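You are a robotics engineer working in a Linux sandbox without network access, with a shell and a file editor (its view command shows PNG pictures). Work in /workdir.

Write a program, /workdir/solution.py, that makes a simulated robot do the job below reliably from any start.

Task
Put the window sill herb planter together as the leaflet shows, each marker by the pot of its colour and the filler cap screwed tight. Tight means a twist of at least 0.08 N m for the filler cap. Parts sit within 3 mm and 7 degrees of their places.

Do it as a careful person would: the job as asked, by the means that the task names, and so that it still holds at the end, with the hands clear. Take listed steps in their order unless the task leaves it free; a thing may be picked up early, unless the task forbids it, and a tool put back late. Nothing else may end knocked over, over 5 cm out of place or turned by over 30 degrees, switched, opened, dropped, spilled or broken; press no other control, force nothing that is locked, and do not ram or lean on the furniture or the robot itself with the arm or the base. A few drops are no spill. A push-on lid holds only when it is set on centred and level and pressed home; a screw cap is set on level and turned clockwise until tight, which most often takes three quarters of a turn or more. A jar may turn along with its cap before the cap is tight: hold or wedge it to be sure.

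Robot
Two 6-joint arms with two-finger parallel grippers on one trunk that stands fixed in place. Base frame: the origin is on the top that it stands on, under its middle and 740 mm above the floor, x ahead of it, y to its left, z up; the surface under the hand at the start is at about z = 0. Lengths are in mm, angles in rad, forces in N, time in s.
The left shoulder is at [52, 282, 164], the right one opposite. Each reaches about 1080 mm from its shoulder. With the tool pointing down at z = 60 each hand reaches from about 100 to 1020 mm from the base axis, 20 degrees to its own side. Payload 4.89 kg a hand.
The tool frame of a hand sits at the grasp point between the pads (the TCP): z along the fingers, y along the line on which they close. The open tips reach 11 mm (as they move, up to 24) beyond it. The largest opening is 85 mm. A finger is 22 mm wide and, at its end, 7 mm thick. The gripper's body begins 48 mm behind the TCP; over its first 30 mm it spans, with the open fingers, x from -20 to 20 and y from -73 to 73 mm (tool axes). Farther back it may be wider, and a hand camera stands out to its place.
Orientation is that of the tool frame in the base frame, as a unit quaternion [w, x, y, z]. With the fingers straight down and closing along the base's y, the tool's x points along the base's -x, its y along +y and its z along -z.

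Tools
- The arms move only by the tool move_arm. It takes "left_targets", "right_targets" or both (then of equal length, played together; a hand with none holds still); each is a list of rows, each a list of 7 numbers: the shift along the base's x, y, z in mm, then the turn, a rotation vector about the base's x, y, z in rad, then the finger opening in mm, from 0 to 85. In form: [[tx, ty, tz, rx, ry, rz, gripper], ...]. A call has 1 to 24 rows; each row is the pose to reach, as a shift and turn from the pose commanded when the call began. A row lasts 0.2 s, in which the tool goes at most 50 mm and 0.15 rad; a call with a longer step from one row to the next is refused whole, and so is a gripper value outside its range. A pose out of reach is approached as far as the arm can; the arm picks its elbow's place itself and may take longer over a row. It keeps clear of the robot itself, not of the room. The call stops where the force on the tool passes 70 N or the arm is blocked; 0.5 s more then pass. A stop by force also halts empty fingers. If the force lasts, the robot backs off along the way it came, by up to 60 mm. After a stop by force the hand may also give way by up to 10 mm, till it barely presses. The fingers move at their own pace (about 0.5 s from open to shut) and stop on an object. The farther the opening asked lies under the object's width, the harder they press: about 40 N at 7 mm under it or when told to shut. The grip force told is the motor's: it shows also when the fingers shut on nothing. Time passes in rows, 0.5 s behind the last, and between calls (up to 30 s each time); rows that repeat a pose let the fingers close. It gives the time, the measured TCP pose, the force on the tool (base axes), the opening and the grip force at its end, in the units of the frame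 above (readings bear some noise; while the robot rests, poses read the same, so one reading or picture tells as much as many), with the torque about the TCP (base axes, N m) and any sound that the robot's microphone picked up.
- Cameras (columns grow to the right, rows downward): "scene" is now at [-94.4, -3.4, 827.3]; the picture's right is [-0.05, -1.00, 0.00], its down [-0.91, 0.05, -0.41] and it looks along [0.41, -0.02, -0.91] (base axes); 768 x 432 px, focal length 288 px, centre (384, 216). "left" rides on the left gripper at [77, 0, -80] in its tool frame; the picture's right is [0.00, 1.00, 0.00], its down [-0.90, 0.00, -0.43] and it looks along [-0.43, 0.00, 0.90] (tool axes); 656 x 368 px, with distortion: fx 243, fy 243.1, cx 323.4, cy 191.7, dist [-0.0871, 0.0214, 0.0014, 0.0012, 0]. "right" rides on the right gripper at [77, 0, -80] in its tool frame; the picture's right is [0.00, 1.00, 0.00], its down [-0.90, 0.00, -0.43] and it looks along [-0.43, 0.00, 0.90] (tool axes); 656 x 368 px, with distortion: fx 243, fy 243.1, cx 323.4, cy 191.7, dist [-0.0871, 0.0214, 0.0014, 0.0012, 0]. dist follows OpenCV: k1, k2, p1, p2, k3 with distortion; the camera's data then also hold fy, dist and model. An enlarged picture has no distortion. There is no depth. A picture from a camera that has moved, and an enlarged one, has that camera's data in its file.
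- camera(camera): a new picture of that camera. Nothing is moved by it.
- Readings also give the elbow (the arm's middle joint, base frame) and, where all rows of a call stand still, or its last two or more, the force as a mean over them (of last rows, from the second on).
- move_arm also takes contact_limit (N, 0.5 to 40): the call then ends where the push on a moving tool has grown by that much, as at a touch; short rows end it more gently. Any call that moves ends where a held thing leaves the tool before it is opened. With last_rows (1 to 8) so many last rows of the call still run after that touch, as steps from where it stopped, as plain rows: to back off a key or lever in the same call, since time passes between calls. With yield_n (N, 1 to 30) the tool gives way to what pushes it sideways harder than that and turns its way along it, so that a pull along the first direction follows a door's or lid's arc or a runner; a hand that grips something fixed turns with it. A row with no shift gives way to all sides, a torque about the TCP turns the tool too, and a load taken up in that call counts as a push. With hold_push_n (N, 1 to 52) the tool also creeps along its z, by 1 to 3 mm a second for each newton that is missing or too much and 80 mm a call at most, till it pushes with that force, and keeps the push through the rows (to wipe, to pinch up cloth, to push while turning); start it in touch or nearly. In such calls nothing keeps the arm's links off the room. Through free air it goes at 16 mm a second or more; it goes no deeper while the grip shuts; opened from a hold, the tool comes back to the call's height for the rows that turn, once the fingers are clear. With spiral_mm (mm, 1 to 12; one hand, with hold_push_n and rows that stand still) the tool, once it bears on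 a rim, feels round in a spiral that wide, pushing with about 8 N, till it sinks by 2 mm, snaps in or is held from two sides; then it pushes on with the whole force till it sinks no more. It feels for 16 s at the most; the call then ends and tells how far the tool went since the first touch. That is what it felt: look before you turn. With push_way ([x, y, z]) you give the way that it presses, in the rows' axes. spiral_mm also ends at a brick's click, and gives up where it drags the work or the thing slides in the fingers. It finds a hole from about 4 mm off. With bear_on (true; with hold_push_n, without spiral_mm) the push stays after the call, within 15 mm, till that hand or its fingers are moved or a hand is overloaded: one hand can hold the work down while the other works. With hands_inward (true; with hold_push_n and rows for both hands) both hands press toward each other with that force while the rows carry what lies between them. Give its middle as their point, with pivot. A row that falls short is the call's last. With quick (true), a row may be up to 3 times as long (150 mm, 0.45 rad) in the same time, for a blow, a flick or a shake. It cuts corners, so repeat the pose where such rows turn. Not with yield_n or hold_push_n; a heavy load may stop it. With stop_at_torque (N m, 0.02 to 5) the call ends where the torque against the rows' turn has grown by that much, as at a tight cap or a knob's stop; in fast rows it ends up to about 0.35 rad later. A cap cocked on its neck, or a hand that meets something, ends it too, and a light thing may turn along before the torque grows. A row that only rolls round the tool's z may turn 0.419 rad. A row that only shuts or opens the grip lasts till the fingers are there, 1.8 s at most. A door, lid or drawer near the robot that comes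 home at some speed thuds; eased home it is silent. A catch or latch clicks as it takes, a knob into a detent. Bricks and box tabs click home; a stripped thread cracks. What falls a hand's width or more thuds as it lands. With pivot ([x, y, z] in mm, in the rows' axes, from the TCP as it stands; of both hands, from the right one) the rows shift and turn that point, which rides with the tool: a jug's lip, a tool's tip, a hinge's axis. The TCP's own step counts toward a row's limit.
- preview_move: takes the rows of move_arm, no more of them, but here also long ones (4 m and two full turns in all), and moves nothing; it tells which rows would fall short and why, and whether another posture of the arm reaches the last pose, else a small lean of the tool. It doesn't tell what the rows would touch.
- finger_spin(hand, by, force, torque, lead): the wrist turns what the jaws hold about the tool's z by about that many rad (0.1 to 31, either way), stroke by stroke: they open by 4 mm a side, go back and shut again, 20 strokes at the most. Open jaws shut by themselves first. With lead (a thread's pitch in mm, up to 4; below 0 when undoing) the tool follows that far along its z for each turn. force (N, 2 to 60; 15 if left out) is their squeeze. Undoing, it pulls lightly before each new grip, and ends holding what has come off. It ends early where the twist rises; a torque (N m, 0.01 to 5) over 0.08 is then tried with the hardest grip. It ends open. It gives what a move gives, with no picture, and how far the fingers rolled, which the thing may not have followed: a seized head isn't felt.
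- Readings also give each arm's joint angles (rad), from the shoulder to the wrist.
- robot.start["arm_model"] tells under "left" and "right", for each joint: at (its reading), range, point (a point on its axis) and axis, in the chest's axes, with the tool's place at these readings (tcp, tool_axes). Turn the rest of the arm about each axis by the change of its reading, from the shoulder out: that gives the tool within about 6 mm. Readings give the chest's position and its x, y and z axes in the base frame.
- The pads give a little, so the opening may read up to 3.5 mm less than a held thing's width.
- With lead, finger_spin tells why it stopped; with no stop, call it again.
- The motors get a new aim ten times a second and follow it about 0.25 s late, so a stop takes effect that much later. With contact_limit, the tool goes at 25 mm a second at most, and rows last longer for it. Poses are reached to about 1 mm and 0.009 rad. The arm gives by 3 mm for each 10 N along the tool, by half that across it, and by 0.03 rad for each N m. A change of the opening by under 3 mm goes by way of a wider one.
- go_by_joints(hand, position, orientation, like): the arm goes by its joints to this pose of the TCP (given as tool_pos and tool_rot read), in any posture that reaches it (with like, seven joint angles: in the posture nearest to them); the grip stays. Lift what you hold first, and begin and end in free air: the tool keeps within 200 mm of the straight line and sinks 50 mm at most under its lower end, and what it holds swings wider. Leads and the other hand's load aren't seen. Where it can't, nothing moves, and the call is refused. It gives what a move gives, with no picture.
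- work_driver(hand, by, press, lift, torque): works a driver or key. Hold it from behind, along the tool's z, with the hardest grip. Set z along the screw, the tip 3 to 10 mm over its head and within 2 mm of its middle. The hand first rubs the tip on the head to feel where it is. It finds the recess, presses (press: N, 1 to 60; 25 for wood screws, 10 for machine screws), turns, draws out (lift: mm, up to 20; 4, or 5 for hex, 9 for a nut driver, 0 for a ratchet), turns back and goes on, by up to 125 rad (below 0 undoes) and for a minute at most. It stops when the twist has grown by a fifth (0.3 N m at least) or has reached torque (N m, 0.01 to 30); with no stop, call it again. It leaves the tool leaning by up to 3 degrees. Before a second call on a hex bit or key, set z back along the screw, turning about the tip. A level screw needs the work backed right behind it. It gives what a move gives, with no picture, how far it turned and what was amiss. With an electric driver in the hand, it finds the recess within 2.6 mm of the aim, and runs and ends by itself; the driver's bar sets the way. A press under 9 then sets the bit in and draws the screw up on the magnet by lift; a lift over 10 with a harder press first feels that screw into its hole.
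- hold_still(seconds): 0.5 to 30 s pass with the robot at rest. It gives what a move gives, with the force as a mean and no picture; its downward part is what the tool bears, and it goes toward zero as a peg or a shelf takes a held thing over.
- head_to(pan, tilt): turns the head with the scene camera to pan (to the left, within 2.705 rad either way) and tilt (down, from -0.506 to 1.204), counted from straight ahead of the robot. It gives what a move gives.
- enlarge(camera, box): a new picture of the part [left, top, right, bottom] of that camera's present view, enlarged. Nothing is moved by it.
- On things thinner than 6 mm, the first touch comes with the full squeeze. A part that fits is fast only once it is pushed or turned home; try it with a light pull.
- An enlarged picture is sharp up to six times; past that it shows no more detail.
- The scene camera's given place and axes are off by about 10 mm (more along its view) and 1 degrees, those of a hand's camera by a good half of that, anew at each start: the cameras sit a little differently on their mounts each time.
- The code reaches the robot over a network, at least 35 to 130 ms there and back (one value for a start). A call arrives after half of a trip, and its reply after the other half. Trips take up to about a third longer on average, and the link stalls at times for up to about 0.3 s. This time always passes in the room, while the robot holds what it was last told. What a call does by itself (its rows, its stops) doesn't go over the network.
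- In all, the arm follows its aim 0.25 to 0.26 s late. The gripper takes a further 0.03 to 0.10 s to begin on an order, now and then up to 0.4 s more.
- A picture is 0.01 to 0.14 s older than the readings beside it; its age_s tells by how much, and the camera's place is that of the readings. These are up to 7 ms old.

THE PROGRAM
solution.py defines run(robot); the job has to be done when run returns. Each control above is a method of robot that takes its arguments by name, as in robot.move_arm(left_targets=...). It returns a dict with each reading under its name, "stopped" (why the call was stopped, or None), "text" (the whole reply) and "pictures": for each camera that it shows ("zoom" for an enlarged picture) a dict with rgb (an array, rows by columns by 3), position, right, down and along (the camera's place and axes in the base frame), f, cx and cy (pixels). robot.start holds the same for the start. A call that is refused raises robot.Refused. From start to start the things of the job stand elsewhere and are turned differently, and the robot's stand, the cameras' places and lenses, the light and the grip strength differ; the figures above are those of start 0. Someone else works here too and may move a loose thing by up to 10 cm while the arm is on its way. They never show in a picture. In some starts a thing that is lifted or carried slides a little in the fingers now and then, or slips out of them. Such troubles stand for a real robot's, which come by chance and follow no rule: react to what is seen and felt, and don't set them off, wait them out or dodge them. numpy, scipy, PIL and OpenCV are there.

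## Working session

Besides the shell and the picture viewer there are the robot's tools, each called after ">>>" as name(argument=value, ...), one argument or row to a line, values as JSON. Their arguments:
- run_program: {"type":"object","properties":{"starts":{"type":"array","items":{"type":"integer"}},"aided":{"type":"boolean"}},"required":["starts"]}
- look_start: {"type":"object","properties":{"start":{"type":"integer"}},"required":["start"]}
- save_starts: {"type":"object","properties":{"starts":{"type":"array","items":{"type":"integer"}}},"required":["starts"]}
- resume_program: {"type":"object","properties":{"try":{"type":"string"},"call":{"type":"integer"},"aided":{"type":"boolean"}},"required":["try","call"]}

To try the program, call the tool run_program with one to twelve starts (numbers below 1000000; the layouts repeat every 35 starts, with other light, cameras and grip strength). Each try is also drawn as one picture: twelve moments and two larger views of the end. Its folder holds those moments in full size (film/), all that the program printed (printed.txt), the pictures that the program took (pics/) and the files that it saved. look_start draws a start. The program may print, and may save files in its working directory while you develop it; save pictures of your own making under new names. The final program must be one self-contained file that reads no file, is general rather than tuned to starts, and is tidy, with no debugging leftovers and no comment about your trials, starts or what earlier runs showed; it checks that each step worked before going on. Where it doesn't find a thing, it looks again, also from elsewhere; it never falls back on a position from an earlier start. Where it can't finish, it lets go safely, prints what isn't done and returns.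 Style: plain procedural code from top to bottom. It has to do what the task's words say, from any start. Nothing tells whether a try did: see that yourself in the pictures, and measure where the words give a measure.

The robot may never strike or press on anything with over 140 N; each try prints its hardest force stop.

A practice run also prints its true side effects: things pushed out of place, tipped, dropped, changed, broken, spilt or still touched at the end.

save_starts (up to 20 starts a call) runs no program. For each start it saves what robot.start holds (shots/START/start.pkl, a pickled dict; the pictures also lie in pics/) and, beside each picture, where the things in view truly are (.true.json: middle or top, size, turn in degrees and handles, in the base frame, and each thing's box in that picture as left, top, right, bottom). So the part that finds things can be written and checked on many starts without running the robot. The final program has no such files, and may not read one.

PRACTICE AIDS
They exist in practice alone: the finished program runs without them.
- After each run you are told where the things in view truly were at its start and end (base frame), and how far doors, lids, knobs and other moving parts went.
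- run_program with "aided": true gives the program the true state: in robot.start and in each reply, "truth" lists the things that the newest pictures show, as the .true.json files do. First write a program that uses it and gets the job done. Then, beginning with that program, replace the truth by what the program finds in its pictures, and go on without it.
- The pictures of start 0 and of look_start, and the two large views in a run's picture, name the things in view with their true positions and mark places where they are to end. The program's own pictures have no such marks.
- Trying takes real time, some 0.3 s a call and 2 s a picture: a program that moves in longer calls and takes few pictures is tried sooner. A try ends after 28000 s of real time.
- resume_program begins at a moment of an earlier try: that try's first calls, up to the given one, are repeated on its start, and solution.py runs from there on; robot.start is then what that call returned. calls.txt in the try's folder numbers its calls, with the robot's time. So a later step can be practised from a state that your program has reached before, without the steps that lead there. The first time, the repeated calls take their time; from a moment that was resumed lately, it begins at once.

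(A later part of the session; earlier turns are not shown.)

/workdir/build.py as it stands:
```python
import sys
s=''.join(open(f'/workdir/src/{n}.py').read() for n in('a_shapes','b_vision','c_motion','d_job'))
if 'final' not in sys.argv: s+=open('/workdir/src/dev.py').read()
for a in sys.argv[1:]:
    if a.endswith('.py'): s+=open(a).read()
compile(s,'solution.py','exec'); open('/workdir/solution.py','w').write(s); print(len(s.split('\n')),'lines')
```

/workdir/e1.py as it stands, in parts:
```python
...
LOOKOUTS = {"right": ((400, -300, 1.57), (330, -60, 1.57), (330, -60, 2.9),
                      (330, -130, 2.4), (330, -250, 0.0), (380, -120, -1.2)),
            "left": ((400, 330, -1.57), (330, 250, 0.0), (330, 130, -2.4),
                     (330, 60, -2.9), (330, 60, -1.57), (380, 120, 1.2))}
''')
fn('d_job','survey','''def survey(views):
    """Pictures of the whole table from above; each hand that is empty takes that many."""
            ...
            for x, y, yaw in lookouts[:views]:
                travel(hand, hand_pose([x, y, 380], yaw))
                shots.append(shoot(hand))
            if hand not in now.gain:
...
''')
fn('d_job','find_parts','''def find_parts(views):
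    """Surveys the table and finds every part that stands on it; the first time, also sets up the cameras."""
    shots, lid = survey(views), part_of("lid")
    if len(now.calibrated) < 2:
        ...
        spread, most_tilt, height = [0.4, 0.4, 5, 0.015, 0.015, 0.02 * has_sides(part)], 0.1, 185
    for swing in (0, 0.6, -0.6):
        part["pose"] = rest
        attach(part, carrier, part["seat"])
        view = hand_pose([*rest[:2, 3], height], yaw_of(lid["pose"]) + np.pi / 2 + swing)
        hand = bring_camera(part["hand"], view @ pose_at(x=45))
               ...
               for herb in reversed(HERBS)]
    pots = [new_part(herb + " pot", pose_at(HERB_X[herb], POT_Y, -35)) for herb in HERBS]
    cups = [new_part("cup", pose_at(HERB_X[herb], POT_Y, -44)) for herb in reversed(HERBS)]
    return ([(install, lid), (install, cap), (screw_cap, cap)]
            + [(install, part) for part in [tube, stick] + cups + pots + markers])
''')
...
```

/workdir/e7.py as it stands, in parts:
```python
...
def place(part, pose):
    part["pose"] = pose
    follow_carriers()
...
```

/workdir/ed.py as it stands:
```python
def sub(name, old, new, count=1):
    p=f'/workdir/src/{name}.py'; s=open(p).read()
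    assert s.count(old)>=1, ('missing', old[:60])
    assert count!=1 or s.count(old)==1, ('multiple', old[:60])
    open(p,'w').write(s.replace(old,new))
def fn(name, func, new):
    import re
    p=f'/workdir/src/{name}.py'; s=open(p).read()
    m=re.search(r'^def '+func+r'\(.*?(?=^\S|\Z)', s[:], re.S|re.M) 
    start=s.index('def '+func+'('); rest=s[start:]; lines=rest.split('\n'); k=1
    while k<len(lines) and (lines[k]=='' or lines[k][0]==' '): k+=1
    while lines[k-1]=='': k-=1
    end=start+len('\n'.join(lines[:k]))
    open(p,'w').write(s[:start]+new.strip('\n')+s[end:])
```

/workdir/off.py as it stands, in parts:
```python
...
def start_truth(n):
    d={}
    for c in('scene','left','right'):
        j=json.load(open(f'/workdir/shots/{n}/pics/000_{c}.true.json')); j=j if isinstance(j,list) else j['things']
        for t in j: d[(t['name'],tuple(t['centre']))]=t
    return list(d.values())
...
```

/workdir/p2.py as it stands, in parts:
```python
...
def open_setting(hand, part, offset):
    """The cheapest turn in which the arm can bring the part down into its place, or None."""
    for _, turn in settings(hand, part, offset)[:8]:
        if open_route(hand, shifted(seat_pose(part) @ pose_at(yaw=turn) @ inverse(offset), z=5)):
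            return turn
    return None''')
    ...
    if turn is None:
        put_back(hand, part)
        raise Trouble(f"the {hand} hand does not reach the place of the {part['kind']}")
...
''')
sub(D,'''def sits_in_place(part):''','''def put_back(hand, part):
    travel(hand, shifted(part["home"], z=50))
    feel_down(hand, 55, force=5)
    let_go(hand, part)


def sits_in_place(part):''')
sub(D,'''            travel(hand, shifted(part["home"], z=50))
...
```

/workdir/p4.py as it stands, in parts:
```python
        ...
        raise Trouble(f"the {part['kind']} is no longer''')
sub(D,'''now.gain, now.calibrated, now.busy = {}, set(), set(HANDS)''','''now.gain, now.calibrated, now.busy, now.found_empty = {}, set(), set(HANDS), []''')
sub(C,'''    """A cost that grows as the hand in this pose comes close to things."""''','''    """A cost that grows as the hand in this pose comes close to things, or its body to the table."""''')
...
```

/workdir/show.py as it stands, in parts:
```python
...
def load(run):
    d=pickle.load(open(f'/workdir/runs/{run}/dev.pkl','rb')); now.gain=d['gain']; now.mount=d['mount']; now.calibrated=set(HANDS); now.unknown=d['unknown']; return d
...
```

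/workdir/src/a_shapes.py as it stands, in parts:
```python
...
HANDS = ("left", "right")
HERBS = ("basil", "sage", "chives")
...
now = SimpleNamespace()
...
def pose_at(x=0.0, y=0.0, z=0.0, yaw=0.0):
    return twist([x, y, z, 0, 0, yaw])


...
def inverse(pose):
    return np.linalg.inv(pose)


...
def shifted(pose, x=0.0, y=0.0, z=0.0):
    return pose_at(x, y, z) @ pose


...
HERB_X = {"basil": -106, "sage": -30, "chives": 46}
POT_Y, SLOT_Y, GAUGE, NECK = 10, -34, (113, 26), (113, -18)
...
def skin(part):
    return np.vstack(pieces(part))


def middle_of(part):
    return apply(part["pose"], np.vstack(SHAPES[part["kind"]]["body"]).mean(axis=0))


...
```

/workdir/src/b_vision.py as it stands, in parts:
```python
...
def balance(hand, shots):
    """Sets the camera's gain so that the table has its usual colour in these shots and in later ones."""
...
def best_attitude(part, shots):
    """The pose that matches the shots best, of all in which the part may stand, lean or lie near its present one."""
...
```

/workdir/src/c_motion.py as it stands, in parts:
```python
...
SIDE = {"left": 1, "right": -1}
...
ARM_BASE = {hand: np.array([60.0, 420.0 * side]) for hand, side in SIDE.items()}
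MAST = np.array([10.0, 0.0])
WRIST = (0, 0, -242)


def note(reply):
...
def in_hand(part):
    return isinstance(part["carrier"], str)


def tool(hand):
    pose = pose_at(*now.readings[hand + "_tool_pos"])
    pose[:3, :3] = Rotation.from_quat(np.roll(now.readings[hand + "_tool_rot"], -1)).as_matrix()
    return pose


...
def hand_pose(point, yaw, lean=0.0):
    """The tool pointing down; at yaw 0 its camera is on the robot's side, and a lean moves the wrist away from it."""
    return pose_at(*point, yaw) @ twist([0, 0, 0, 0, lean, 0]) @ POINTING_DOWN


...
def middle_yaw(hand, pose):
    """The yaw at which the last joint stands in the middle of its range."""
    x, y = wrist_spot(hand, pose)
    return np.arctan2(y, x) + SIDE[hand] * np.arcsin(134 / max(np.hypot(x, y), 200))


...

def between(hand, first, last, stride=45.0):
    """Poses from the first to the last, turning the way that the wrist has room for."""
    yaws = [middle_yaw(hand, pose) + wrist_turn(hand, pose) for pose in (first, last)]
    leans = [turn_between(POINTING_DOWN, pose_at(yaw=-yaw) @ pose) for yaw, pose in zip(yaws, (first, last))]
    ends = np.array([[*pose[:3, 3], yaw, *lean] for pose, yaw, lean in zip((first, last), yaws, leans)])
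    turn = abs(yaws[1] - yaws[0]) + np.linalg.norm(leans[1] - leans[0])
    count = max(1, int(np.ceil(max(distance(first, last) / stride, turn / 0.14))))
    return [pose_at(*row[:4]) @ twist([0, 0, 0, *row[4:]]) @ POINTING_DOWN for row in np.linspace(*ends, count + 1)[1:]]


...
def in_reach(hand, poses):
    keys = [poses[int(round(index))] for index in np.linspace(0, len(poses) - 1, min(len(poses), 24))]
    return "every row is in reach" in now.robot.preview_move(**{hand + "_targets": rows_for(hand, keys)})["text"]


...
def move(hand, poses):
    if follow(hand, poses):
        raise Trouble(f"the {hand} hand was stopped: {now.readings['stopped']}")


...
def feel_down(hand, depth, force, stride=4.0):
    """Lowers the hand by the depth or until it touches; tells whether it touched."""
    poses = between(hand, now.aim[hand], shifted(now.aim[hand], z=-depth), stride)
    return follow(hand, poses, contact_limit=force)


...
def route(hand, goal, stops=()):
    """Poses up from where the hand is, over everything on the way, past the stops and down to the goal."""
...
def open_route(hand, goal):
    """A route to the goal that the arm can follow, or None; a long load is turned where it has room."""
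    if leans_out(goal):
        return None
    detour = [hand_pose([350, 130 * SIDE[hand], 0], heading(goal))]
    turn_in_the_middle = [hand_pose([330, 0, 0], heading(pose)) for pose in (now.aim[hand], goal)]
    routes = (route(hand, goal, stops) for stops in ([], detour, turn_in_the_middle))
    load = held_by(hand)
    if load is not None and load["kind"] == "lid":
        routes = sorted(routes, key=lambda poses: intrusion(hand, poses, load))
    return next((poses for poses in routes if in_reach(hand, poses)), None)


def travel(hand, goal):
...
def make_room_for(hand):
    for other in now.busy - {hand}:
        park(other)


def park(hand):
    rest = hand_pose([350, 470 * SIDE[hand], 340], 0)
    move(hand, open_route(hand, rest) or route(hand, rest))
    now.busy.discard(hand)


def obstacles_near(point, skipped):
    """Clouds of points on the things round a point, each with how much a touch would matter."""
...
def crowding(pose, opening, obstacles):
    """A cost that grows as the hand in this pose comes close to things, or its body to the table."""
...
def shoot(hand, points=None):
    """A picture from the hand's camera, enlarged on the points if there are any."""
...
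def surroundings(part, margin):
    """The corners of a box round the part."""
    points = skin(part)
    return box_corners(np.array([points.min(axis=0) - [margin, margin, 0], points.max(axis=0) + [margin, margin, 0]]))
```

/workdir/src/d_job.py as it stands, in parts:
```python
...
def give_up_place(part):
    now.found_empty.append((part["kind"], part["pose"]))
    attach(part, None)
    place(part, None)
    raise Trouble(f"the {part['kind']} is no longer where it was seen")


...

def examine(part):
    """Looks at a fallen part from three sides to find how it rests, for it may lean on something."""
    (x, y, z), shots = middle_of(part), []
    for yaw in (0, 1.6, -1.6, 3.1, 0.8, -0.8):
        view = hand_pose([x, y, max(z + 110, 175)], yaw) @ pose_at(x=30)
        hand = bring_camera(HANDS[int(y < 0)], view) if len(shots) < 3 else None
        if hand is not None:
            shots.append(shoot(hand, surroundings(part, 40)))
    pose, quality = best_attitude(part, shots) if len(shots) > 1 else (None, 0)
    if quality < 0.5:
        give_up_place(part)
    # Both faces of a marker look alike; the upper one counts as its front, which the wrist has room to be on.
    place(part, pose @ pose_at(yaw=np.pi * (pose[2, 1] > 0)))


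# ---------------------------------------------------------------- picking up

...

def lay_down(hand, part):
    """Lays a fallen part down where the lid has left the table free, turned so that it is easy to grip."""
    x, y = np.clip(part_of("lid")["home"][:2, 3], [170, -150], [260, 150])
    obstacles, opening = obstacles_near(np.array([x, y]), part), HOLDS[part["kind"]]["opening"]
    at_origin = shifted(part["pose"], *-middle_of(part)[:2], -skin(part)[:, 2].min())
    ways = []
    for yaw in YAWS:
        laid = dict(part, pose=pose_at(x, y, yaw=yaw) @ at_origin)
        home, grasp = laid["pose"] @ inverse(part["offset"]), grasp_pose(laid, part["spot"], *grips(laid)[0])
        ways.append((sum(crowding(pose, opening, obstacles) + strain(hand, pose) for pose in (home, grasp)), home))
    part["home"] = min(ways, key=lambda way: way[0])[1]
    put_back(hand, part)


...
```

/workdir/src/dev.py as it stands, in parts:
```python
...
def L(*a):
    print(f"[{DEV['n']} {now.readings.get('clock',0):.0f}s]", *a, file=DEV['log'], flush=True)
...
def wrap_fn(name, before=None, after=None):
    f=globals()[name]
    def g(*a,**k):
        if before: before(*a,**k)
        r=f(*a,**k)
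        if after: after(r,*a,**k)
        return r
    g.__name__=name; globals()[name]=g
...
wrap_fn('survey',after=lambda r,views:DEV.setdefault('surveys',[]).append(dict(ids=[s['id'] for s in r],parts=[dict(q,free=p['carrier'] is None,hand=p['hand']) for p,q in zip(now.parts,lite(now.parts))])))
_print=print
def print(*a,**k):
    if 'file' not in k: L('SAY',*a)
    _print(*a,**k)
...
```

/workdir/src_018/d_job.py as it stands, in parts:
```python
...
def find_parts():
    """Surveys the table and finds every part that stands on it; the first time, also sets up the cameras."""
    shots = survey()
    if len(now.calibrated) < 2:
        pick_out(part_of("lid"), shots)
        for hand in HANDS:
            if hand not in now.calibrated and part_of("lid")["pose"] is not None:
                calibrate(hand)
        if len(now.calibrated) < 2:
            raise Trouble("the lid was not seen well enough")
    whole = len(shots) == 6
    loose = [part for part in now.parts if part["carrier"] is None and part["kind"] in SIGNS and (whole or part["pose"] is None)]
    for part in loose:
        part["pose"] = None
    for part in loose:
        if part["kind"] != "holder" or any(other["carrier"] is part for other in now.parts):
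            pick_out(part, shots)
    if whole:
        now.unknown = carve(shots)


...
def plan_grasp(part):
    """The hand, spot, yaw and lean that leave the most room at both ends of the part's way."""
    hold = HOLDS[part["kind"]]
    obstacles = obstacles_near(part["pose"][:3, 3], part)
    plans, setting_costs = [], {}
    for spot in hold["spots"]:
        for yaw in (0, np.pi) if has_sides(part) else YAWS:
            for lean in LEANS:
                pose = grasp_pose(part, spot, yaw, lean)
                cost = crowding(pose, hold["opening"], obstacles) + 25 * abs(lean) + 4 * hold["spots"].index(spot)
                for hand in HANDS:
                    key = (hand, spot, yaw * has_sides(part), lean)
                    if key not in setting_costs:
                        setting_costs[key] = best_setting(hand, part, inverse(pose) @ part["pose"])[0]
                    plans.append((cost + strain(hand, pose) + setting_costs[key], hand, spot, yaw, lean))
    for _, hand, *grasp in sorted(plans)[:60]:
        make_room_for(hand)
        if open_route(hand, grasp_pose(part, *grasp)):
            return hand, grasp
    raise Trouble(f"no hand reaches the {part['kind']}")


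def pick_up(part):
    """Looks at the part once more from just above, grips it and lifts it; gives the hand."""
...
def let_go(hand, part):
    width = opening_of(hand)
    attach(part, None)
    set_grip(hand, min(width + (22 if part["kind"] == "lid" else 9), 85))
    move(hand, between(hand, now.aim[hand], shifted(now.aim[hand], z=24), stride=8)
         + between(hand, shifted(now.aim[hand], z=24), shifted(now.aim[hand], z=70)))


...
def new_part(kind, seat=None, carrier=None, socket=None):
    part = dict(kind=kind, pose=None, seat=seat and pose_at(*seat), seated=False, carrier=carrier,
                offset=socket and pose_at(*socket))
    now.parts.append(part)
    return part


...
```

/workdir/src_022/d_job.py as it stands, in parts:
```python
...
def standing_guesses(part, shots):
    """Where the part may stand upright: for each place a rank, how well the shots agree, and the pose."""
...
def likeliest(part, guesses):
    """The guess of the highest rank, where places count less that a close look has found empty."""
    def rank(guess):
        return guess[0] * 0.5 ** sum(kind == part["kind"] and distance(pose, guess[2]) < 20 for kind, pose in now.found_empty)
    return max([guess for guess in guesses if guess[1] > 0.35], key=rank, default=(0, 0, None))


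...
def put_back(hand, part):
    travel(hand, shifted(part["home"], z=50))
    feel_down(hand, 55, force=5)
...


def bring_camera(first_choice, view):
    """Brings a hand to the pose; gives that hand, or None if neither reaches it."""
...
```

```bash
cd /workdir && python3 - <<'EOF'
import pickle,numpy as np,cv2,json
np.set_printoptions(suppress=True,precision=3,linewidth=200)
s=pickle.load(open('shots/20/start.pkl','rb'))
for k in s:
    if k not in('pictures','text','arm_model'): print(k,s[k])
for j in s['arm_model']['left'] if isinstance(s['arm_model']['left'],list) else s['arm_model']['left'].items(): print(j)
print([t for t in json.load(open('shots/20/pics/000_scene.true.json')) if 'basil pot' in str(t)])
a=cv2.imread('runs/029_start20/film/00_0s.png'); b=cv2.imread('runs/029_start20/film/01_23s.png'); print(a.shape)
h,w=a.shape[:2]
c=[cv2.resize(i[int(.35*h):int(.85*h),int(.2*w):int(.6*w)],None,fx=3,fy=3,interpolation=cv2.INTER_CUBIC) for i in (a,b)]
cv2.imwrite('v/m.png',np.hstack(c))
EOF
```

```text
stopped None
clock 0.0
left_tool_pos [486.2, 279.9, 272.5]
left_tool_rot [0.0, 0.0, 1.0, 0.0]
left_force [0.1, -0.1, -0.3]
left_ft_torque [0.01, 0.02, 0.02]
left_width 85.3
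left_gripper_force 0.1
left_joint angles [0.014, -0.136, 0.0, 1.888, 1.752, 1.571, 0.014]
left_elbow [2.6, 414.8, 584.0]
right_tool_pos [513.4, -225.8, 332.2]
right_tool_rot [0.0, 0.0, 1.0, 0.0]
right_force [0.0, -0.1, 0.2]
right_ft_torque [0.03, -0.02, 0.02]
right_width 85.3
right_gripper_force 0.1
right_joint angles [0.129, -0.04, 0.0, 1.648, 1.607, 1.571, 0.131]
right_elbow [44.2, -415.3, 588.9]
chest position [0.1, 0.0, 164.0]
chest axes [[1.0, -0.0004, 0.0], [0.0004, 1.0, 0.0], [0.0, 0.0, 1.0]]
head pan, tilt [0.166, 1.119]
('at', [0.01344, -0.13631, 0.0, 1.88862, 1.75266, 1.57027, 0.01326])
('range', [[-2.96706, 2.96706], [-1.65806, 1.95477], [0.0, 0.0], [0.03491, 2.86234], [-1.15192, 4.76475], [-2.96706, 2.96706], [-3.05433, 3.05433]])
('point', [[60.0, 420.0, 0.0], [58.1, 282.0, 0.0], [58.1, 282.0, 0.0], [2.1, 413.8, 421.1], [387.7, 408.6, 350.3], [386.0, 281.6, 350.3], [486.0, 280.2, 250.4]])
('axis', [[0.0, 0.0, -1.0], [0.0134, 0.9999, 0.0], [0.0, 0.0, 0.0], [0.0134, 0.9999, 0.0], [-0.0134, -0.9999, 0.0], [0.9999, -0.0134, 0.0003], [-0.0003, 0.0005, 1.0]])
('slides', [False, False, False, False, False, False, False])
('tcp', [486.0, 280.2, 108.3])
('tool_axes', [[-1.0, 0.0001, -0.0003], [0.0001, 1.0, -0.0005], [0.0003, -0.0005, -1.0]])
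[]
(400, 640, 3)
```

View /workdir/v/m.png

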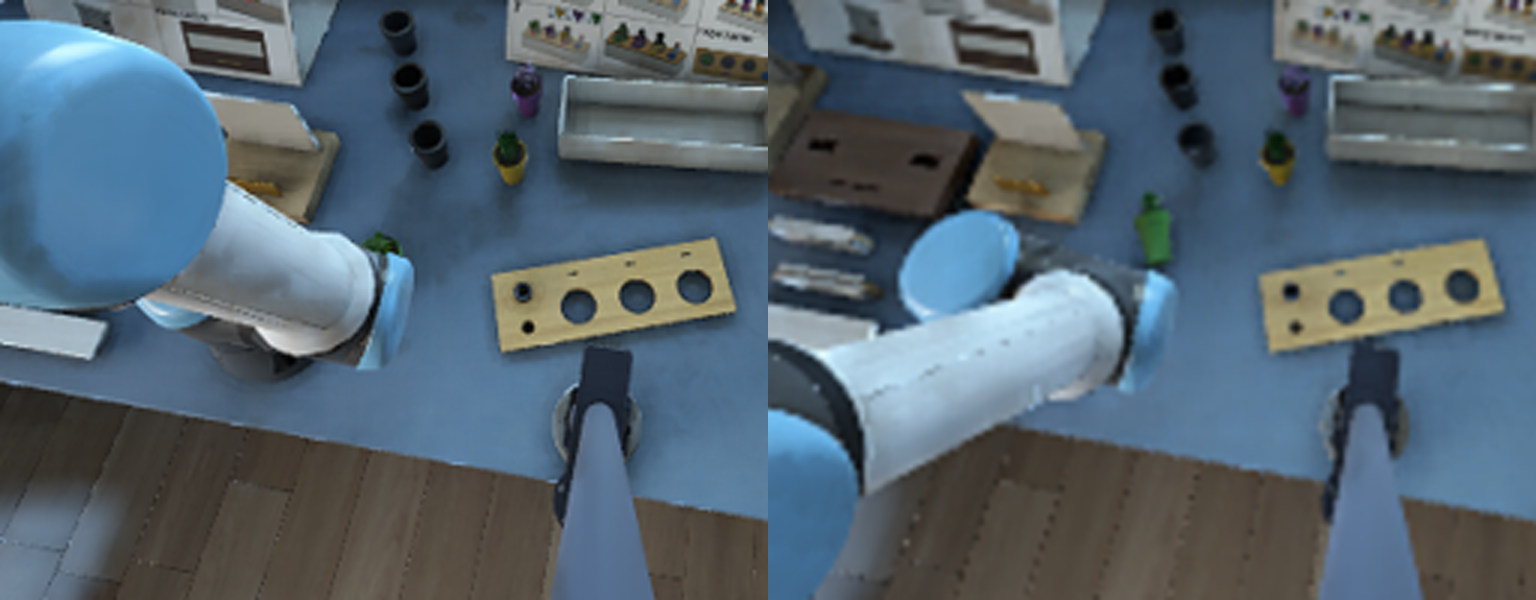

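```bash
cd /workdir && cat > x5.py <<'EOF'


def run(robot):
    now.robot, now.readings, now.parts = robot, dict(robot.start), []
    now.aim = {hand: tool(hand) for hand in HANDS}; now.grip = {hand: 85 for hand in HANDS}
    axis = pose_at(*ARM_BASE['left'])
    move('left', between('left', now.aim['left'], shifted(now.aim['left'], -120, 0, 130)))
    move('right', between('right', now.aim['right'], hand_pose([300, -20, 330], 1.9)))
    for k in range(22):
        rep = robot.enlarge(camera='right', box=[0, 0, 656, 368])
        print(round(middle_yaw('left', tool('left')), 3), [(t['centre'], t['tilt'], t['foot_top_z']) for t in rep['truth'] if t['name'] == 'basil pot'])
        move('left', [axis @ pose_at(yaw=0.03) @ inverse(axis) @ now.aim['left']])
EOF
python3 build.py final x5.py; python3 - <<'EOF'
import pickle,glob,numpy as np,json
for n in range(21):
    s=pickle.load(open(f'/workdir/shots/{n}/start.pkl','rb'))
    T={}
    for f in glob.glob(f'/workdir/shots/{n}/pics/*.true.json'):
        j=json.load(open(f))
        for t in (j if isinstance(j,list) else j.get('things',[])): T[t['name']]=t
    print(n,'swing L',round(-s['left_joint angles'][0],2),'R',round(-s['right_joint angles'][0],2),s['left_tool_pos'],s['right_tool_pos'],[(k[:3],int(np.hypot(t['centre'][0]-60,t['centre'][1]-420)),t['foot_top_z'][1]) for k,t in T.items() if k.endswith(' pot')])
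EOF
```

```text
1568 lines
0 swing L -0.05 R -0.22 [496.2, 261.7, 321.8] [531.4, -179.2, 325.3] [('bas', 474, 102.0), ('sag', 420, 102.0), ('chi', 359, 107.0)]
1 swing L 0.41 R -0.01 [588.7, 504.0, 257.9] [513.3, -281.9, 271.8] [('bas', 282, 102.0), ('sag', 387, 102.0), ('chi', 358, 107.0)]
2 swing L 0.13 R -0.36 [549.2, 349.4, 324.7] [605.6, -68.1, 258.0] [('bas', 211, 102.0), ('sag', 408, 102.0), ('chi', 280, 107.0)]
3 swing L 0.27 R -0.44 [514.2, 407.5, 270.1] [559.9, -36.0, 323.2] [('bas', 458, 102.0), ('sag', 380, 102.0), ('chi', 346, 107.0)]
4 swing L 0.18 R -0.36 [486.6, 361.2, 355.3] [598.1, -71.5, 282.0] [('bas', 338, 102.0), ('sag', 358, 102.0), ('chi', 253, 107.0)]
5 swing L 0.3 R -0.38 [552.2, 433.3, 325.4] [555.9, -76.2, 329.3] [('bas', 213, 102.0), ('sag', 400, 102.0), ('chi', 279, 107.0)]
6 swing L 0.55 R -0.45 [484.9, 520.9, 269.2] [560.5, -28.8, 343.0] [('bas', 321, 102.0), ('sag', 473, 102.0), ('chi', 321, 107.0)]
7 swing L 0.56 R -0.5 [532.5, 560.1, 345.5] [473.0, -38.7, 298.2] [('bas', 264, 102.0), ('sag', 328, 102.0), ('chi', 542, 107.0)]
8 swing L 0.33 R -0.3 [563.6, 449.8, 253.7] [545.7, -130.4, 311.6] [('bas', 325, 102.0), ('sag', 376, 102.0), ('chi', 433, 107.0)]
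9 swing L -0.06 R -0.23 [496.4, 261.2, 302.9] [607.5, -157.7, 257.4] [('bas', 359, 102.0), ('sag', 357, 102.0), ('chi', 281, 107.0)]
10 swing L 0.15 R -0.3 [613.7, 365.6, 265.5] [546.3, -126.8, 339.3] [('bas', 534, 102.0), ('sag', 301, 102.0), ('chi', 376, 107.0)]
11 swing L -0.08 R -0.25 [503.2, 248.5, 285.5] [537.9, -159.5, 333.0] [('bas', 462, 102.0), ('sag', 387, 102.0), ('chi', 286, 107.0)]
12 swing L 0.34 R -0.42 [504.4, 432.0, 257.7] [558.3, -52.7, 275.0] [('bas', 313, 102.0), ('sag', 321, 102.0), ('chi', 392, 107.0)]
13 swing L 0.28 R -0.35 [520.5, 412.3, 323.5] [552.4, -97.4, 309.0] [('bas', 303, 102.0), ('sag', 383, 102.0), ('chi', 512, 107.0)]
14 swing L 0.03 R -0.27 [474.6, 299.4, 303.8] [541.5, -147.0, 261.2] [('bas', 469, 102.0), ('sag', 446, 102.0), ('chi', 378, 107.0)]
15 swing L 0.02 R -0.01 [556.6, 296.8, 263.4] [513.2, -282.0, 271.8] [('bas', 388, 102.0), ('sag', 342, 102.0), ('chi', 500, 107.0)]
16 swing L 0.11 R -0.02 [505.8, 335.4, 271.7] [657.7, -272.1, 275.2] [('bas', 330, 102.0), ('sag', 506, 102.0), ('chi', 382, 107.0)]
17 swing L 0.26 R -0.35 [587.3, 419.1, 260.7] [552.4, -97.6, 325.7] [('bas', 441, 102.0), ('sag', 386, 102.0), ('chi', 366, 107.0)]
18 swing L -0.17 R -0.09 [521.9, 206.1, 256.2] [664.1, -232.6, 269.9] [('bas', 308, 102.0), ('sag', 495, 102.0), ('chi', 400, 107.0)]
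19 swing L -0.15 R -0.24 [562.7, 208.2, 262.4] [536.3, -164.2, 346.8] [('bas', 239, 102.0), ('sag', 374, 102.0), ('chi', 532, 107.0)]
20 swing L -0.01 R -0.13 [486.2, 279.9, 272.5] [513.4, -225.8, 332.2] [('bas', 156, 102.0), ('sag', 447, 102.0), ('chi', 360, 107.0)]
```

>>> run_program(
  starts=[20],
  aided=true,
)

```text
start 20: the program ran to its end; ended at 23 s after 46 calls; force stops 0; side effects: none; picture: runs/031_start20/film.png
truly, at the start (base frame, mm): planter trough middle [415.0, -37.0, 33.0], turned -85.0 degrees; planter lid middle [165.0, 4.0, 13.0], turned 109.0 degrees; wick cup middle [511.0, 380.0, 30.0], turned -50.0 degrees; basil pot middle [152.0, 294.0, 51.0], turned -82.0 degrees; basil marker middle [379.0, -333.0, 30.0], turned -87.0 degrees; wick cup middle [325.0, 283.0, 30.0], turned -9.0 degrees; sage pot middle [429.0, 166.0, 51.0], turned 165.0 degrees; sage marker middle [381.0, -388.0, 30.0], turned -87.0 degrees; wick cup middle [417.0, 335.0, 30.0], turned -34.0 degrees; chives pot middle [316.0, 166.0, 54.0], turned -80.0 degrees; chives marker middle [376.0, -278.0, 30.0], turned -87.0 degrees; gauge tube middle [437.0, -295.0, 49.0], turned -87.0 degrees; float stick middle [440.0, -365.0, 56.0], turned -87.0 degrees; filler cap middle [185.0, -269.0, 8.0], turned 97.0 degrees; door panel middle [296.0, 497.0, 74.0], turned -90.0 degrees; leaflet middle [601.0, 6.0, 133.0], turned -91.0 degrees
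truly, at the end (base frame, mm): planter trough middle [415.0, -37.0, 33.0], turned -85.0 degrees; planter lid middle [165.0, 4.0, 13.0], turned 109.0 degrees; wick cup middle [511.0, 380.0, 30.0], turned -50.0 degrees; basil pot middle [217.0, 316.0, 23.0], turned -73.0 degrees; basil marker middle [379.0, -333.0, 30.0], turned -87.0 degrees; wick cup middle [325.0, 283.0, 30.0], turned -9.0 degrees; sage pot middle [429.0, 166.0, 51.0], turned 165.0 degrees; sage marker middle [381.0, -388.0, 30.0], turned -87.0 degrees; wick cup middle [417.0, 335.0, 30.0], turned -34.0 degrees; chives pot middle [316.0, 166.0, 54.0], turned -80.0 degrees; chives marker middle [376.0, -278.0, 30.0], turned -87.0 degrees; gauge tube middle [437.0, -295.0, 49.0], turned -87.0 degrees; float stick middle [440.0, -365.0, 56.0], turned -87.0 degrees; filler cap middle [185.0, -269.0, 8.0], turned 97.0 degrees; door panel middle [296.0, 497.0, 74.0], turned -90.0 degrees; leaflet middle [601.0, 6.0, 133.0], turned -91.0 degrees
-0.019 [([152.0, 294.0, 51.0], 0, [0.0, 102.0])]
0.014 [([152.0, 294.0, 51.0], 0, [0.0, 102.0])]
0.042 [([152.0, 294.0, 51.0], 0, [0.0, 102.0])]
0.074 [([152.0, 294.0, 51.0], 0, [0.0, 102.0])]
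0.103 [([152.0, 294.0, 51.0], 0, [0.0, 102.0])]
0.132 [([152.0, 294.0, 51.0], 0, [0.0, 102.0])]
0.163 [([152.0, 294.0, 51.0], 0, [0.0, 102.0])]
0.193 [([154.0, 294.0, 52.0], 2, [0.0, 103.0])]
0.225 [([157.0, 295.0, 52.0], 5, [-1.0, 105.0])]
0.253 [([159.0, 296.0, 52.0], 8, [-2.0, 107.0])]
0.287 [([162.0, 297.0, 53.0], 11, [-2.0, 108.0])]
0.315 [([164.0, 298.0, 53.0], 14, [-3.0, 109.0])]
0.345 [([185.0, 305.0, 49.0], 39, [-7.0, 106.0])]
0.376 [([217.0, 316.0, 23.0], 81, [-12.0, 57.0])]
0.405 [([217.0, 316.0, 23.0], 81, [-12.0, 57.0])]
0.437 [([217.0, 316.0, 23.0], 81, [-12.0, 57.0])]
0.464 [([217.0, 316.0, 23.0], 81, [-12.0, 57.0])]
0.497 [([217.0, 316.0, 23.0], 81, [-12.0, 57.0])]
0.524 [([217.0, 316.0, 23.0], 81, [-12.0, 57.0])]
0.556 [([217.0, 316.0, 23.0], 81, [-12.0, 57.0])]
0.589 [([217.0, 316.0, 23.0], 81, [-12.0, 57.0])]
0.618 [([217.0, 316.0, 23.0], 81, [-12.0, 57.0])]
```

```bash
cd /workdir
grep -n "attitude\|plan basil\|gripped\|look l basil" runs/029_start20/dev.txt | tail -8 | cut -c1-200; cat off.py | head -30; python3 - <<'EOF'
import pickle,numpy as np
np.set_printoptions(suppress=True,linewidth=250)
d=pickle.load(open('/workdir/runs/029_start20/dev.pkl','rb'))
U=d['unknown']; X=np.arange(-200,851,10); Y=np.arange(-700,751,10)
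xs=[i for i,x in enumerate(X) if 0<=x<=400 and x%20==0]; ys=[j for j,y in enumerate(Y) if 100<=y<=520 and y%20==0]
print('    ',' '.join(f'{Y[j]:3d}' for j in ys))
for i in xs: print(f'{X[i]:4d}',' '.join(f'{int(U[i,j]):3d}' for j in ys))
EOF
```

```text
164:[225 419s]   look l basil pot FAIL [0.39] moved [-0.7 -0.3 -0. ] err [ 112.6 -146.6] dfoot 12.0 tilt 0.0/81 true [203.0, 314.0, 23.0] # 67
246:[280 555s]  plan basil pot [316.3 167.6  -0. ] left (0, 0, 57) yaw -30 lean 0
247:[282 571s]   look l basil pot FAIL [0.41] moved [-0.5 -0.3  0. ] err [ 112.8 -146.7] dfoot 12.0 tilt 0.0/81 true [203.0, 314.0, 23.0] # 88
267:[306 635s]   attitude basil pot 0.87 err [-0.2  2.2] dfoot 11.5 tilt 81.4/81 true [203.0, 314.0, 23.0] # [95, 96, 97]
269:[306 635s]  plan basil pot [156.  294.4  14.8] left (0, 0, 57) yaw 98 lean -0.6514857092286745
271:[308 649s]   look l basil pot OK [0.9] moved [-0.2  0.2 -0. ] err [-0.4  2.3] dfoot 11.5 tilt 81.4/81 true [203.0, 314.0, 23.0] # 98
272:[310 650s]   look l basil pot OK [0.93] moved [ 0.1 -0.3 -0. ] err [-0.3  2. ] dfoot 11.5 tilt 81.4/81 true [203.0, 314.0, 23.0] # 99
274:[314 656s]   gripped 44.4 20.7
import sys,pickle,json,time
exec(open('/workdir/src/a_shapes.py').read()+open('/workdir/src/b_vision.py').read())
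np.set_printoptions(suppress=True,linewidth=200,precision=2)
from mont import mont
def reset():
    now.gain={}; now.mount={h:np.eye(4) for h in HANDS}; now.calibrated=set(); now.parts=[]
def old_shots(run,width=None):
    out=[]
    for s in pickle.load(open(f'/workdir/runs/{run}/shots.pkl','rb')):
        if s['hand']=='scene': continue
        T=pose_at(*s['pose'][0]); T[:3,:3]=s['pose'][1]
        sh=new_shot(s['hand'],s['pic'],T,width or 0); sh['tag']=s['tag']; sh['truth']=s.get('truth'); out.append(sh)
    return out
def start_truth(n):
    d={}
    for c in('scene','left','right'):
        j=json.load(open(f'/workdir/shots/{n}/pics/000_{c}.true.json')); j=j if isinstance(j,list) else j['things']
        for t in j: d[(t['name'],tuple(t['centre']))]=t
    return list(d.values())
NAME={'trough':'planter trough','lid':'planter lid','holder':'parts holder','cap':'filler cap','tube':'gauge tube','stick':'float stick','cup':'wick cup'}
def err(kind,pose,truth):
    ts=[t for t in truth if t['name']==NAME.get(kind,kind)]
    if not ts: return 'no truth'
    t=min(ts,key=lambda t:np.hypot(*(np.array(t['centre'][:2])-pose[:2,3])))
    return np.r_[pose[:2,3]-t['centre'][:2], np.degrees(wrap(yaw_of(pose)-np.radians(t['yaw']))) if kind in('lid','trough','holder') or 'marker' in kind else 0].round(1)
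def draw(shot,parts,scale=1,span=2.5):
    im=np.ascontiguousarray(np.clip(shot['rgb']*1.15,0,255).astype(np.uint8)[...,::-1])
    fv=free_view(shot); im[cv2.morphologyEx(fv,cv2.MORPH_GRADIENT,np.ones((2,2)))>0]=(0,120,120)
    im=cv2.resize(im,None,fx=scale,fy=scale,interpolation=cv2.INTER_CUBIC)
    for p in parts:
     100 120 140 160 180 200 220 240 260 280 300 320 340 360 380 400 420 440 460 480 500 520
   0   0   0   0   0   0   0   0   0   0   0   0   0   0   0   0   0   0  80  70  80   0   0
  20   0   0   0   0   0   0   0   0   0   0   0   0   0   0   0  10   0 100  90  90   0   0
  40   0   0   0   0   0   0   0   0   0   0   0   0   0   0   0   0   0   0 110 100   0   0
  60   0   0   0   0   0   0   0   0   0   0   0   0   0   0  20  10  20  10 120  70   0   0
  80   0   0   0   0   0   0   0   0   0   0   0   0   0  20  50  40  40 150 140  70   0   0
 100   0   0   0   0   0   0   0   0   0   0   0   0   0   0  80  60 170 160   0  80   0   0
 120   0   0   0   0   0   0   0   0   0   0   0   0   0   0   0  90 180   0   0   0   0   0
 140   0   0   0   0   0   0   0   0   0   0   0   0   0   0   0   0   0   0   0   0   0   0
 160   0   0   0   0   0   0   0   0   0   0   0   0   0   0   0   0   0   0   0   0   0   0
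 180   0   0   0   0   0   0   0   0   0   0   0   0   0   0   0   0   0   0   0   0   0   0
 200   0   0   0   0   0   0   0   0   0   0   0   0   0   0   0   0   0  40  40  40  40  40
 220   0   0   0   0   0   0   0   0   0   0   0   0   0   0   0   0   0  80  80  80  80  80
 240   0   0   0   0   0   0   0   0   0   0   0   0   0   0   0   0   0 120 120 120 120 100
 260   0   0   0   0   0   0   0   0   0   0   0   0   0   0   0   0   0 160 160 150 130 100
 280   0   0   0   0   0   0   0   0   0   0   0   0   0   0   0   0   0 200 200 220 130 100
 300   0   0   0   0   0   0   0   0   0   0   0   0   0   0   0   0   0 200 180 150 130 130
 320   0   0   0   0   0   0   0   0   0   0   0   0   0   0   0   0   0  80  80  80  70  60
 340   0   0   0   0   0   0   0   0   0   0   0   0   0   0   0   0   0   0   0   0   0   0
 360   0   0   0   0   0   0   0   0   0   0   0   0   0   0   0   0   0   0   0   0   0   0
 380   0   0   0   0   0   0   0   0   0   0   0   0   0   0   0   0   0   0   0   0   0   0
 400   0   0   0   0   0   0   0   0   0   0   0   0   0   0   0   0   0   0   0   0   0   0
```

>>> save_starts(
  starts=[3520,3555,3590],
)

```text
shots/3520: start.pkl, pics/000_scene.true.json, pics/000_right.true.json, pics/000_left.true.json
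shots/3555: start.pkl, pics/000_scene.true.json, pics/000_right.true.json, pics/000_left.true.json
shots/3590: start.pkl, pics/000_scene.true.json, pics/000_right.true.json, pics/000_left.true.json
```

```bash
cd /workdir && python3 - <<'EOF'
from off import *
for n in (20,3520,3555,3590):
    s=pickle.load(open(f'/workdir/shots/{n}/start.pkl','rb'))
    print(n,s['left_tool_pos'],s['right_tool_pos'],[(t['name'],t['centre'],t['yaw']) for t in start_truth(n) if t['name'] in('basil pot','planter lid','planter trough')])
EOF
grep -n "stopped\|TOUCH" runs/029_start20/dev.txt | tail -3 | cut -c1-200; sed -n 272,278p runs/029_start20/dev.txt | cut -c1-260
```

```text
20 [486.2, 279.9, 272.5] [513.4, -225.8, 332.2] [('planter trough', [415.0, -37.0, 33.0], -85.0), ('planter lid', [165.0, 4.0, 13.0], 109.0), ('basil pot', [152.0, 294.0, 51.0], -82.0)]
3520 [515.5, 221.4, 358.8] [534.9, -169.5, 325.9] [('planter trough', [415.0, -37.0, 33.0], -85.0), ('planter lid', [165.0, 4.0, 13.0], 109.0), ('basil pot', [152.0, 294.0, 51.0], -82.0)]
3555 [489.4, 274.2, 357.0] [593.6, -204.7, 265.1] [('planter trough', [415.0, -37.0, 33.0], -85.0), ('planter lid', [165.0, 4.0, 13.0], 109.0), ('basil pot', [152.0, 294.0, 51.0], -82.0)]
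3590 [505.6, 243.2, 304.7] [532.0, -178.0, 295.4] [('planter trough', [415.0, -37.0, 33.0], -85.0), ('planter lid', [165.0, 4.0, 13.0], 109.0), ('basil pot', [152.0, 294.0, 51.0], -82.0)]
108:[177 322s]     move_arm l {'contact_limit': 7} [422.1  -6.   93.1] w 51.5 F [-0.2, 0.5, 1.7] [] TOUCH
121:[197 347s]     move_arm l {'contact_limit': 4} [417.2  69.7  93.3] w 50.5 F [0.1, -0.7, 0.5] [] TOUCH
122:[198 350s]     move_arm l {'contact_limit': 7} [416.7  69.5  93.1] w 50.5 F [0.3, -0.1, 1.2] [] TOUCH
[310 650s]   look l basil pot OK [0.93] moved [ 0.1 -0.3 -0. ] err [-0.3  2. ] dfoot 11.5 tilt 81.4/81 true [203.0, 314.0, 23.0] # 99
[311 650s]     move_arm l {'contact_limit': 5} [212.3 320.1  30.6] w 62.0 F [-0.4, -0.5, -0.8] [] 
[314 656s]   gripped 44.4 20.7
[314 656s]    preview l [ 197.1 -250.5   46.9    0.2   -1.4   -0.5    0. ] left hand would fall short: row 3, 4 (row 3: the arm would meet the robot's body; short by 18.0 mm and 0.0 rad; another posture of the arm reaches the last pose)
[314 656s]    preview l [ 197.1 -250.5   46.9    0.2   -1.4   -0.5    0. ] left hand would fall short: row 3, 4 (row 3: the arm would meet the robot's body; short by 18.0 mm and 0.0 rad; another posture of the arm reaches the last pose)
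[314 656s]    preview l [ 197.1 -250.5   46.9    0.2   -1.4   -0.5    0. ] left hand would fall short: row 3, 4 (row 3: the arm would meet the robot's body; short by 18.0 mm and 0.0 rad; another posture of the arm reaches the last pose)
[314 656s]    preview l [ 197.  -251.8   46.9    0.3   -1.4   -0.3    0. ] left hand would fall short: row 3, 4 (row 3: the arm would meet the robot's body; short by 18.0 mm and 0.0 rad; another posture of the arm reaches the last pose)
```

```bash
cd /workdir && cat > e8.py <<'EOF'
from ed import *
sub('c_motion','''WRIST = (0, 0, -242)
''','''WRIST = (0, 0, -242)
SHOULDER_HEIGHT, SHOULDER_RADIUS, SHOULDER_LENGTH = 164, 80, 200
''')
sub('c_motion','''def between(hand, first, last, stride=45.0):''','''def swing(hand, pose):
    """How far the arm is turned outward about its base."""
    return SIDE[hand] * middle_yaw(hand, pose)


def swing_limit(hand):
    """The swing at which the shoulder, which sweeps low round the arm's base, comes close to a tall part."""
    limits = [np.pi]
    for part in now.parts:
        if part["pose"] is not None and not in_hand(part):
            x, y, z = ((skin(part) - [*ARM_BASE[hand], SHOULDER_HEIGHT]) * [1, SIDE[hand], 1]).T
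            swept = (abs(z) < SHOULDER_RADIUS) & (np.hypot(x, y) < SHOULDER_LENGTH)
            room = np.sqrt(SHOULDER_RADIUS ** 2 - z[swept] ** 2) + 10
            limits += list(np.arctan2(x, -y)[swept] - np.arcsin(np.minimum(room / np.hypot(x, y)[swept], 1)))
    return max(min(limits), now.first_swing[hand], swing(hand, now.aim[hand]))


def held_back(hand, pose):
    """The pose, swung inward about the arm's base as far as the shoulder needs."""
    base, excess = pose_at(*ARM_BASE[hand]), max(swing(hand, pose) - swing_limit(hand), 0)
    return base @ pose_at(yaw=-SIDE[hand] * excess) @ inverse(base) @ pose


def between(hand, first, last, stride=45.0):''')
sub('c_motion','''    return next((poses for poses in routes if in_reach(hand, poses)), None)
''','''    limit = swing_limit(hand) + 0.02
    return next((poses for poses in routes
                 if all(swing(hand, pose) < limit for pose in poses) and in_reach(hand, poses)), None)
''')
fn('c_motion','park','''def park(hand):
    """Moves the hand out of the other's way: outward or, where its shoulder has no room for that, upward."""
    rest = held_back(hand, hand_pose([350, 470 * SIDE[hand], 340], 0))
    raised = shifted(rest, z=np.interp(abs(rest[1, 3]), (330, 470), (300, 0)))
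    move(hand, (open_route(hand, rest) or route(hand, rest)) + between(hand, rest, raised))
    now.busy.discard(hand)
''')
sub('d_job','''                travel(hand, hand_pose([x, y, 380], yaw))
''','''                travel(hand, held_back(hand, hand_pose([x, y, LOOKOUT_HEIGHT], yaw)))
''')
sub('d_job','''(330, 60, -1.57), (380, 120, 1.2))}
''','''(330, 60, -1.57), (380, 120, 1.2))}
LOOKOUT_HEIGHT = 380
''')
sub('d_job','''def find_parts(views):
    """Surveys the table and finds every part that stands on it; the first time, also sets up the cameras."""
''','''def look_round_shoulders():
    """Finds the pots from the middle before any arm swings outward, as a shoulder could knock one over."""
    now.grip["right"], shots = 0, []
    for x, y, yaw in LOOKOUTS["right"][2:0:-1]:
        travel("right", hand_pose([x, y, LOOKOUT_HEIGHT], yaw))
        shots.append(shoot("right"))
    balance("right", shots)
    for pot in (part for part in now.parts if "pot" in part["kind"]):
        place(pot, likeliest(pot, standing_guesses(pot, shots))[2])
    now.busy.add("left")


def find_parts(views):
    """Surveys the table and finds every part that stands on it; the first time, also sets up the cameras."""
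    if not now.gain:
        look_round_shoulders()
''')
fn('d_job','examine','''def examine(part):
    """Looks at a fallen part from three sides to find how it rests, for it may lean on something."""
    middle, shots = middle_of(part), []
    obstacles, height = obstacles_near(middle, part), max(110, 175 - middle[2])
    for lean in (0, 0.5, -0.5):
        for yaw in (0, 1.6, -1.6, 3.1, 0.8, -0.8):
            view = hand_pose(middle, yaw, lean) @ pose_at(x=30, z=-height - 70 * abs(lean))
            if len(shots) < 3 and crowding(view, 85, obstacles) < 10:
                hand = bring_camera(HANDS[int(middle[1] < 0)], view)
                shots += [shoot(hand, surroundings(part, 40))] if hand else []
    pose, quality = best_attitude(part, shots) if len(shots) > 1 else (None, 0)
    if quality < 0.5:
        give_up_place(part)
    # Both faces of a marker look alike; the upper one counts as its front, which the wrist has room to be on.
    place(part, pose @ pose_at(yaw=np.pi * (pose[2, 1] > 0)))
''')
sub('d_job','''    plans, setting_costs = [], {}
''','''    plans, setting_costs, limits = [], {}, {hand: swing_limit(hand) for hand in HANDS}
''')
sub('d_job','''            for hand in HANDS:
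                key = (hand, spot''','''            for hand in (hand for hand in HANDS if swing(hand, pose) < limits[hand]):
                key = (hand, spot''')
sub('d_job','''        lay_down(hand, part)
        pick_up(part)
''','''        lay_down(hand, part)
        pick_up(part)
    elif open_setting(hand, part, part["offset"]) is None:
        back_out(hand)
''')
sub('d_job','''def lay_down(hand, part):''','''def back_out(hand):
    """Draws the hand back along its fingers, where the arm itself bars the way straight up."""
    move(hand, between(hand, now.aim[hand], now.aim[hand] @ pose_at(z=-130), stride=20))


def lay_down(hand, part):''')
fn('d_job','put_back','''def put_back(hand, part):
    """Sets the held part down where it came from or, if there is no way there, straight below."""
    make_room_for(hand)
    move(hand, open_route(hand, shifted(part["home"], z=50)) or [])
    feel_down(hand, tool(hand)[2, 3] - part["home"][2, 3] + 5, force=5)
    let_go(hand, part)
''')
sub('d_job','''    pots = [new_part(herb + " pot", pose_at(HERB_X[herb], POT_Y, -35)) for herb in HERBS]
''','''    # The basil pot is sought last, as the chives' leaves have its colour.
    pots = [new_part(herb + " pot", pose_at(HERB_X[herb], POT_Y, -35)) for herb in reversed(HERBS)]
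''')
sub('d_job','cups + pots + markers','cups + pots[::-1] + markers')
sub('d_job','''now.found_empty = {}, set(), set(HANDS), []''','''now.found_empty = {}, set(), set(), []''')
sub('d_job','''    now.grip = {hand: 85 for hand in HANDS}
''','''    now.first_swing = {hand: swing(hand, tool(hand)) for hand in HANDS}
    now.grip = {hand: 85 for hand in HANDS}
''')
sub('d_job','''    for swing in (0, 0.6, -0.6):
''','''    for aside in (0, 0.6, -0.6):
''')
sub('d_job','np.pi / 2 + swing)','np.pi / 2 + aside)')
sub('dev',"_print=print\n","""wrap_fn('look_round_shoulders',after=lambda r:L('GLANCE',[(p['kind'],None if p['pose'] is None else p['pose'][:2,3]) for p in now.parts if 'pot' in p['kind']],'limits',[round(swing_limit(h),2) for h in HANDS],now.gain))
wrap_fn('back_out',before=lambda h:L('SAY BACK OUT'))
_print=print
""")
EOF
python3 e8.py && python3 build.py && awk 'length>120 {print FILENAME":"FNR": "length}' src/[a-d]_*.py; python3 unused.py | grep -v "shadows {\('x'\|'hand'\|'side'\|'height'\|'colour'\|'herb'\|, \)*}"
```

```text
1696 lines
unused top ['run']
```

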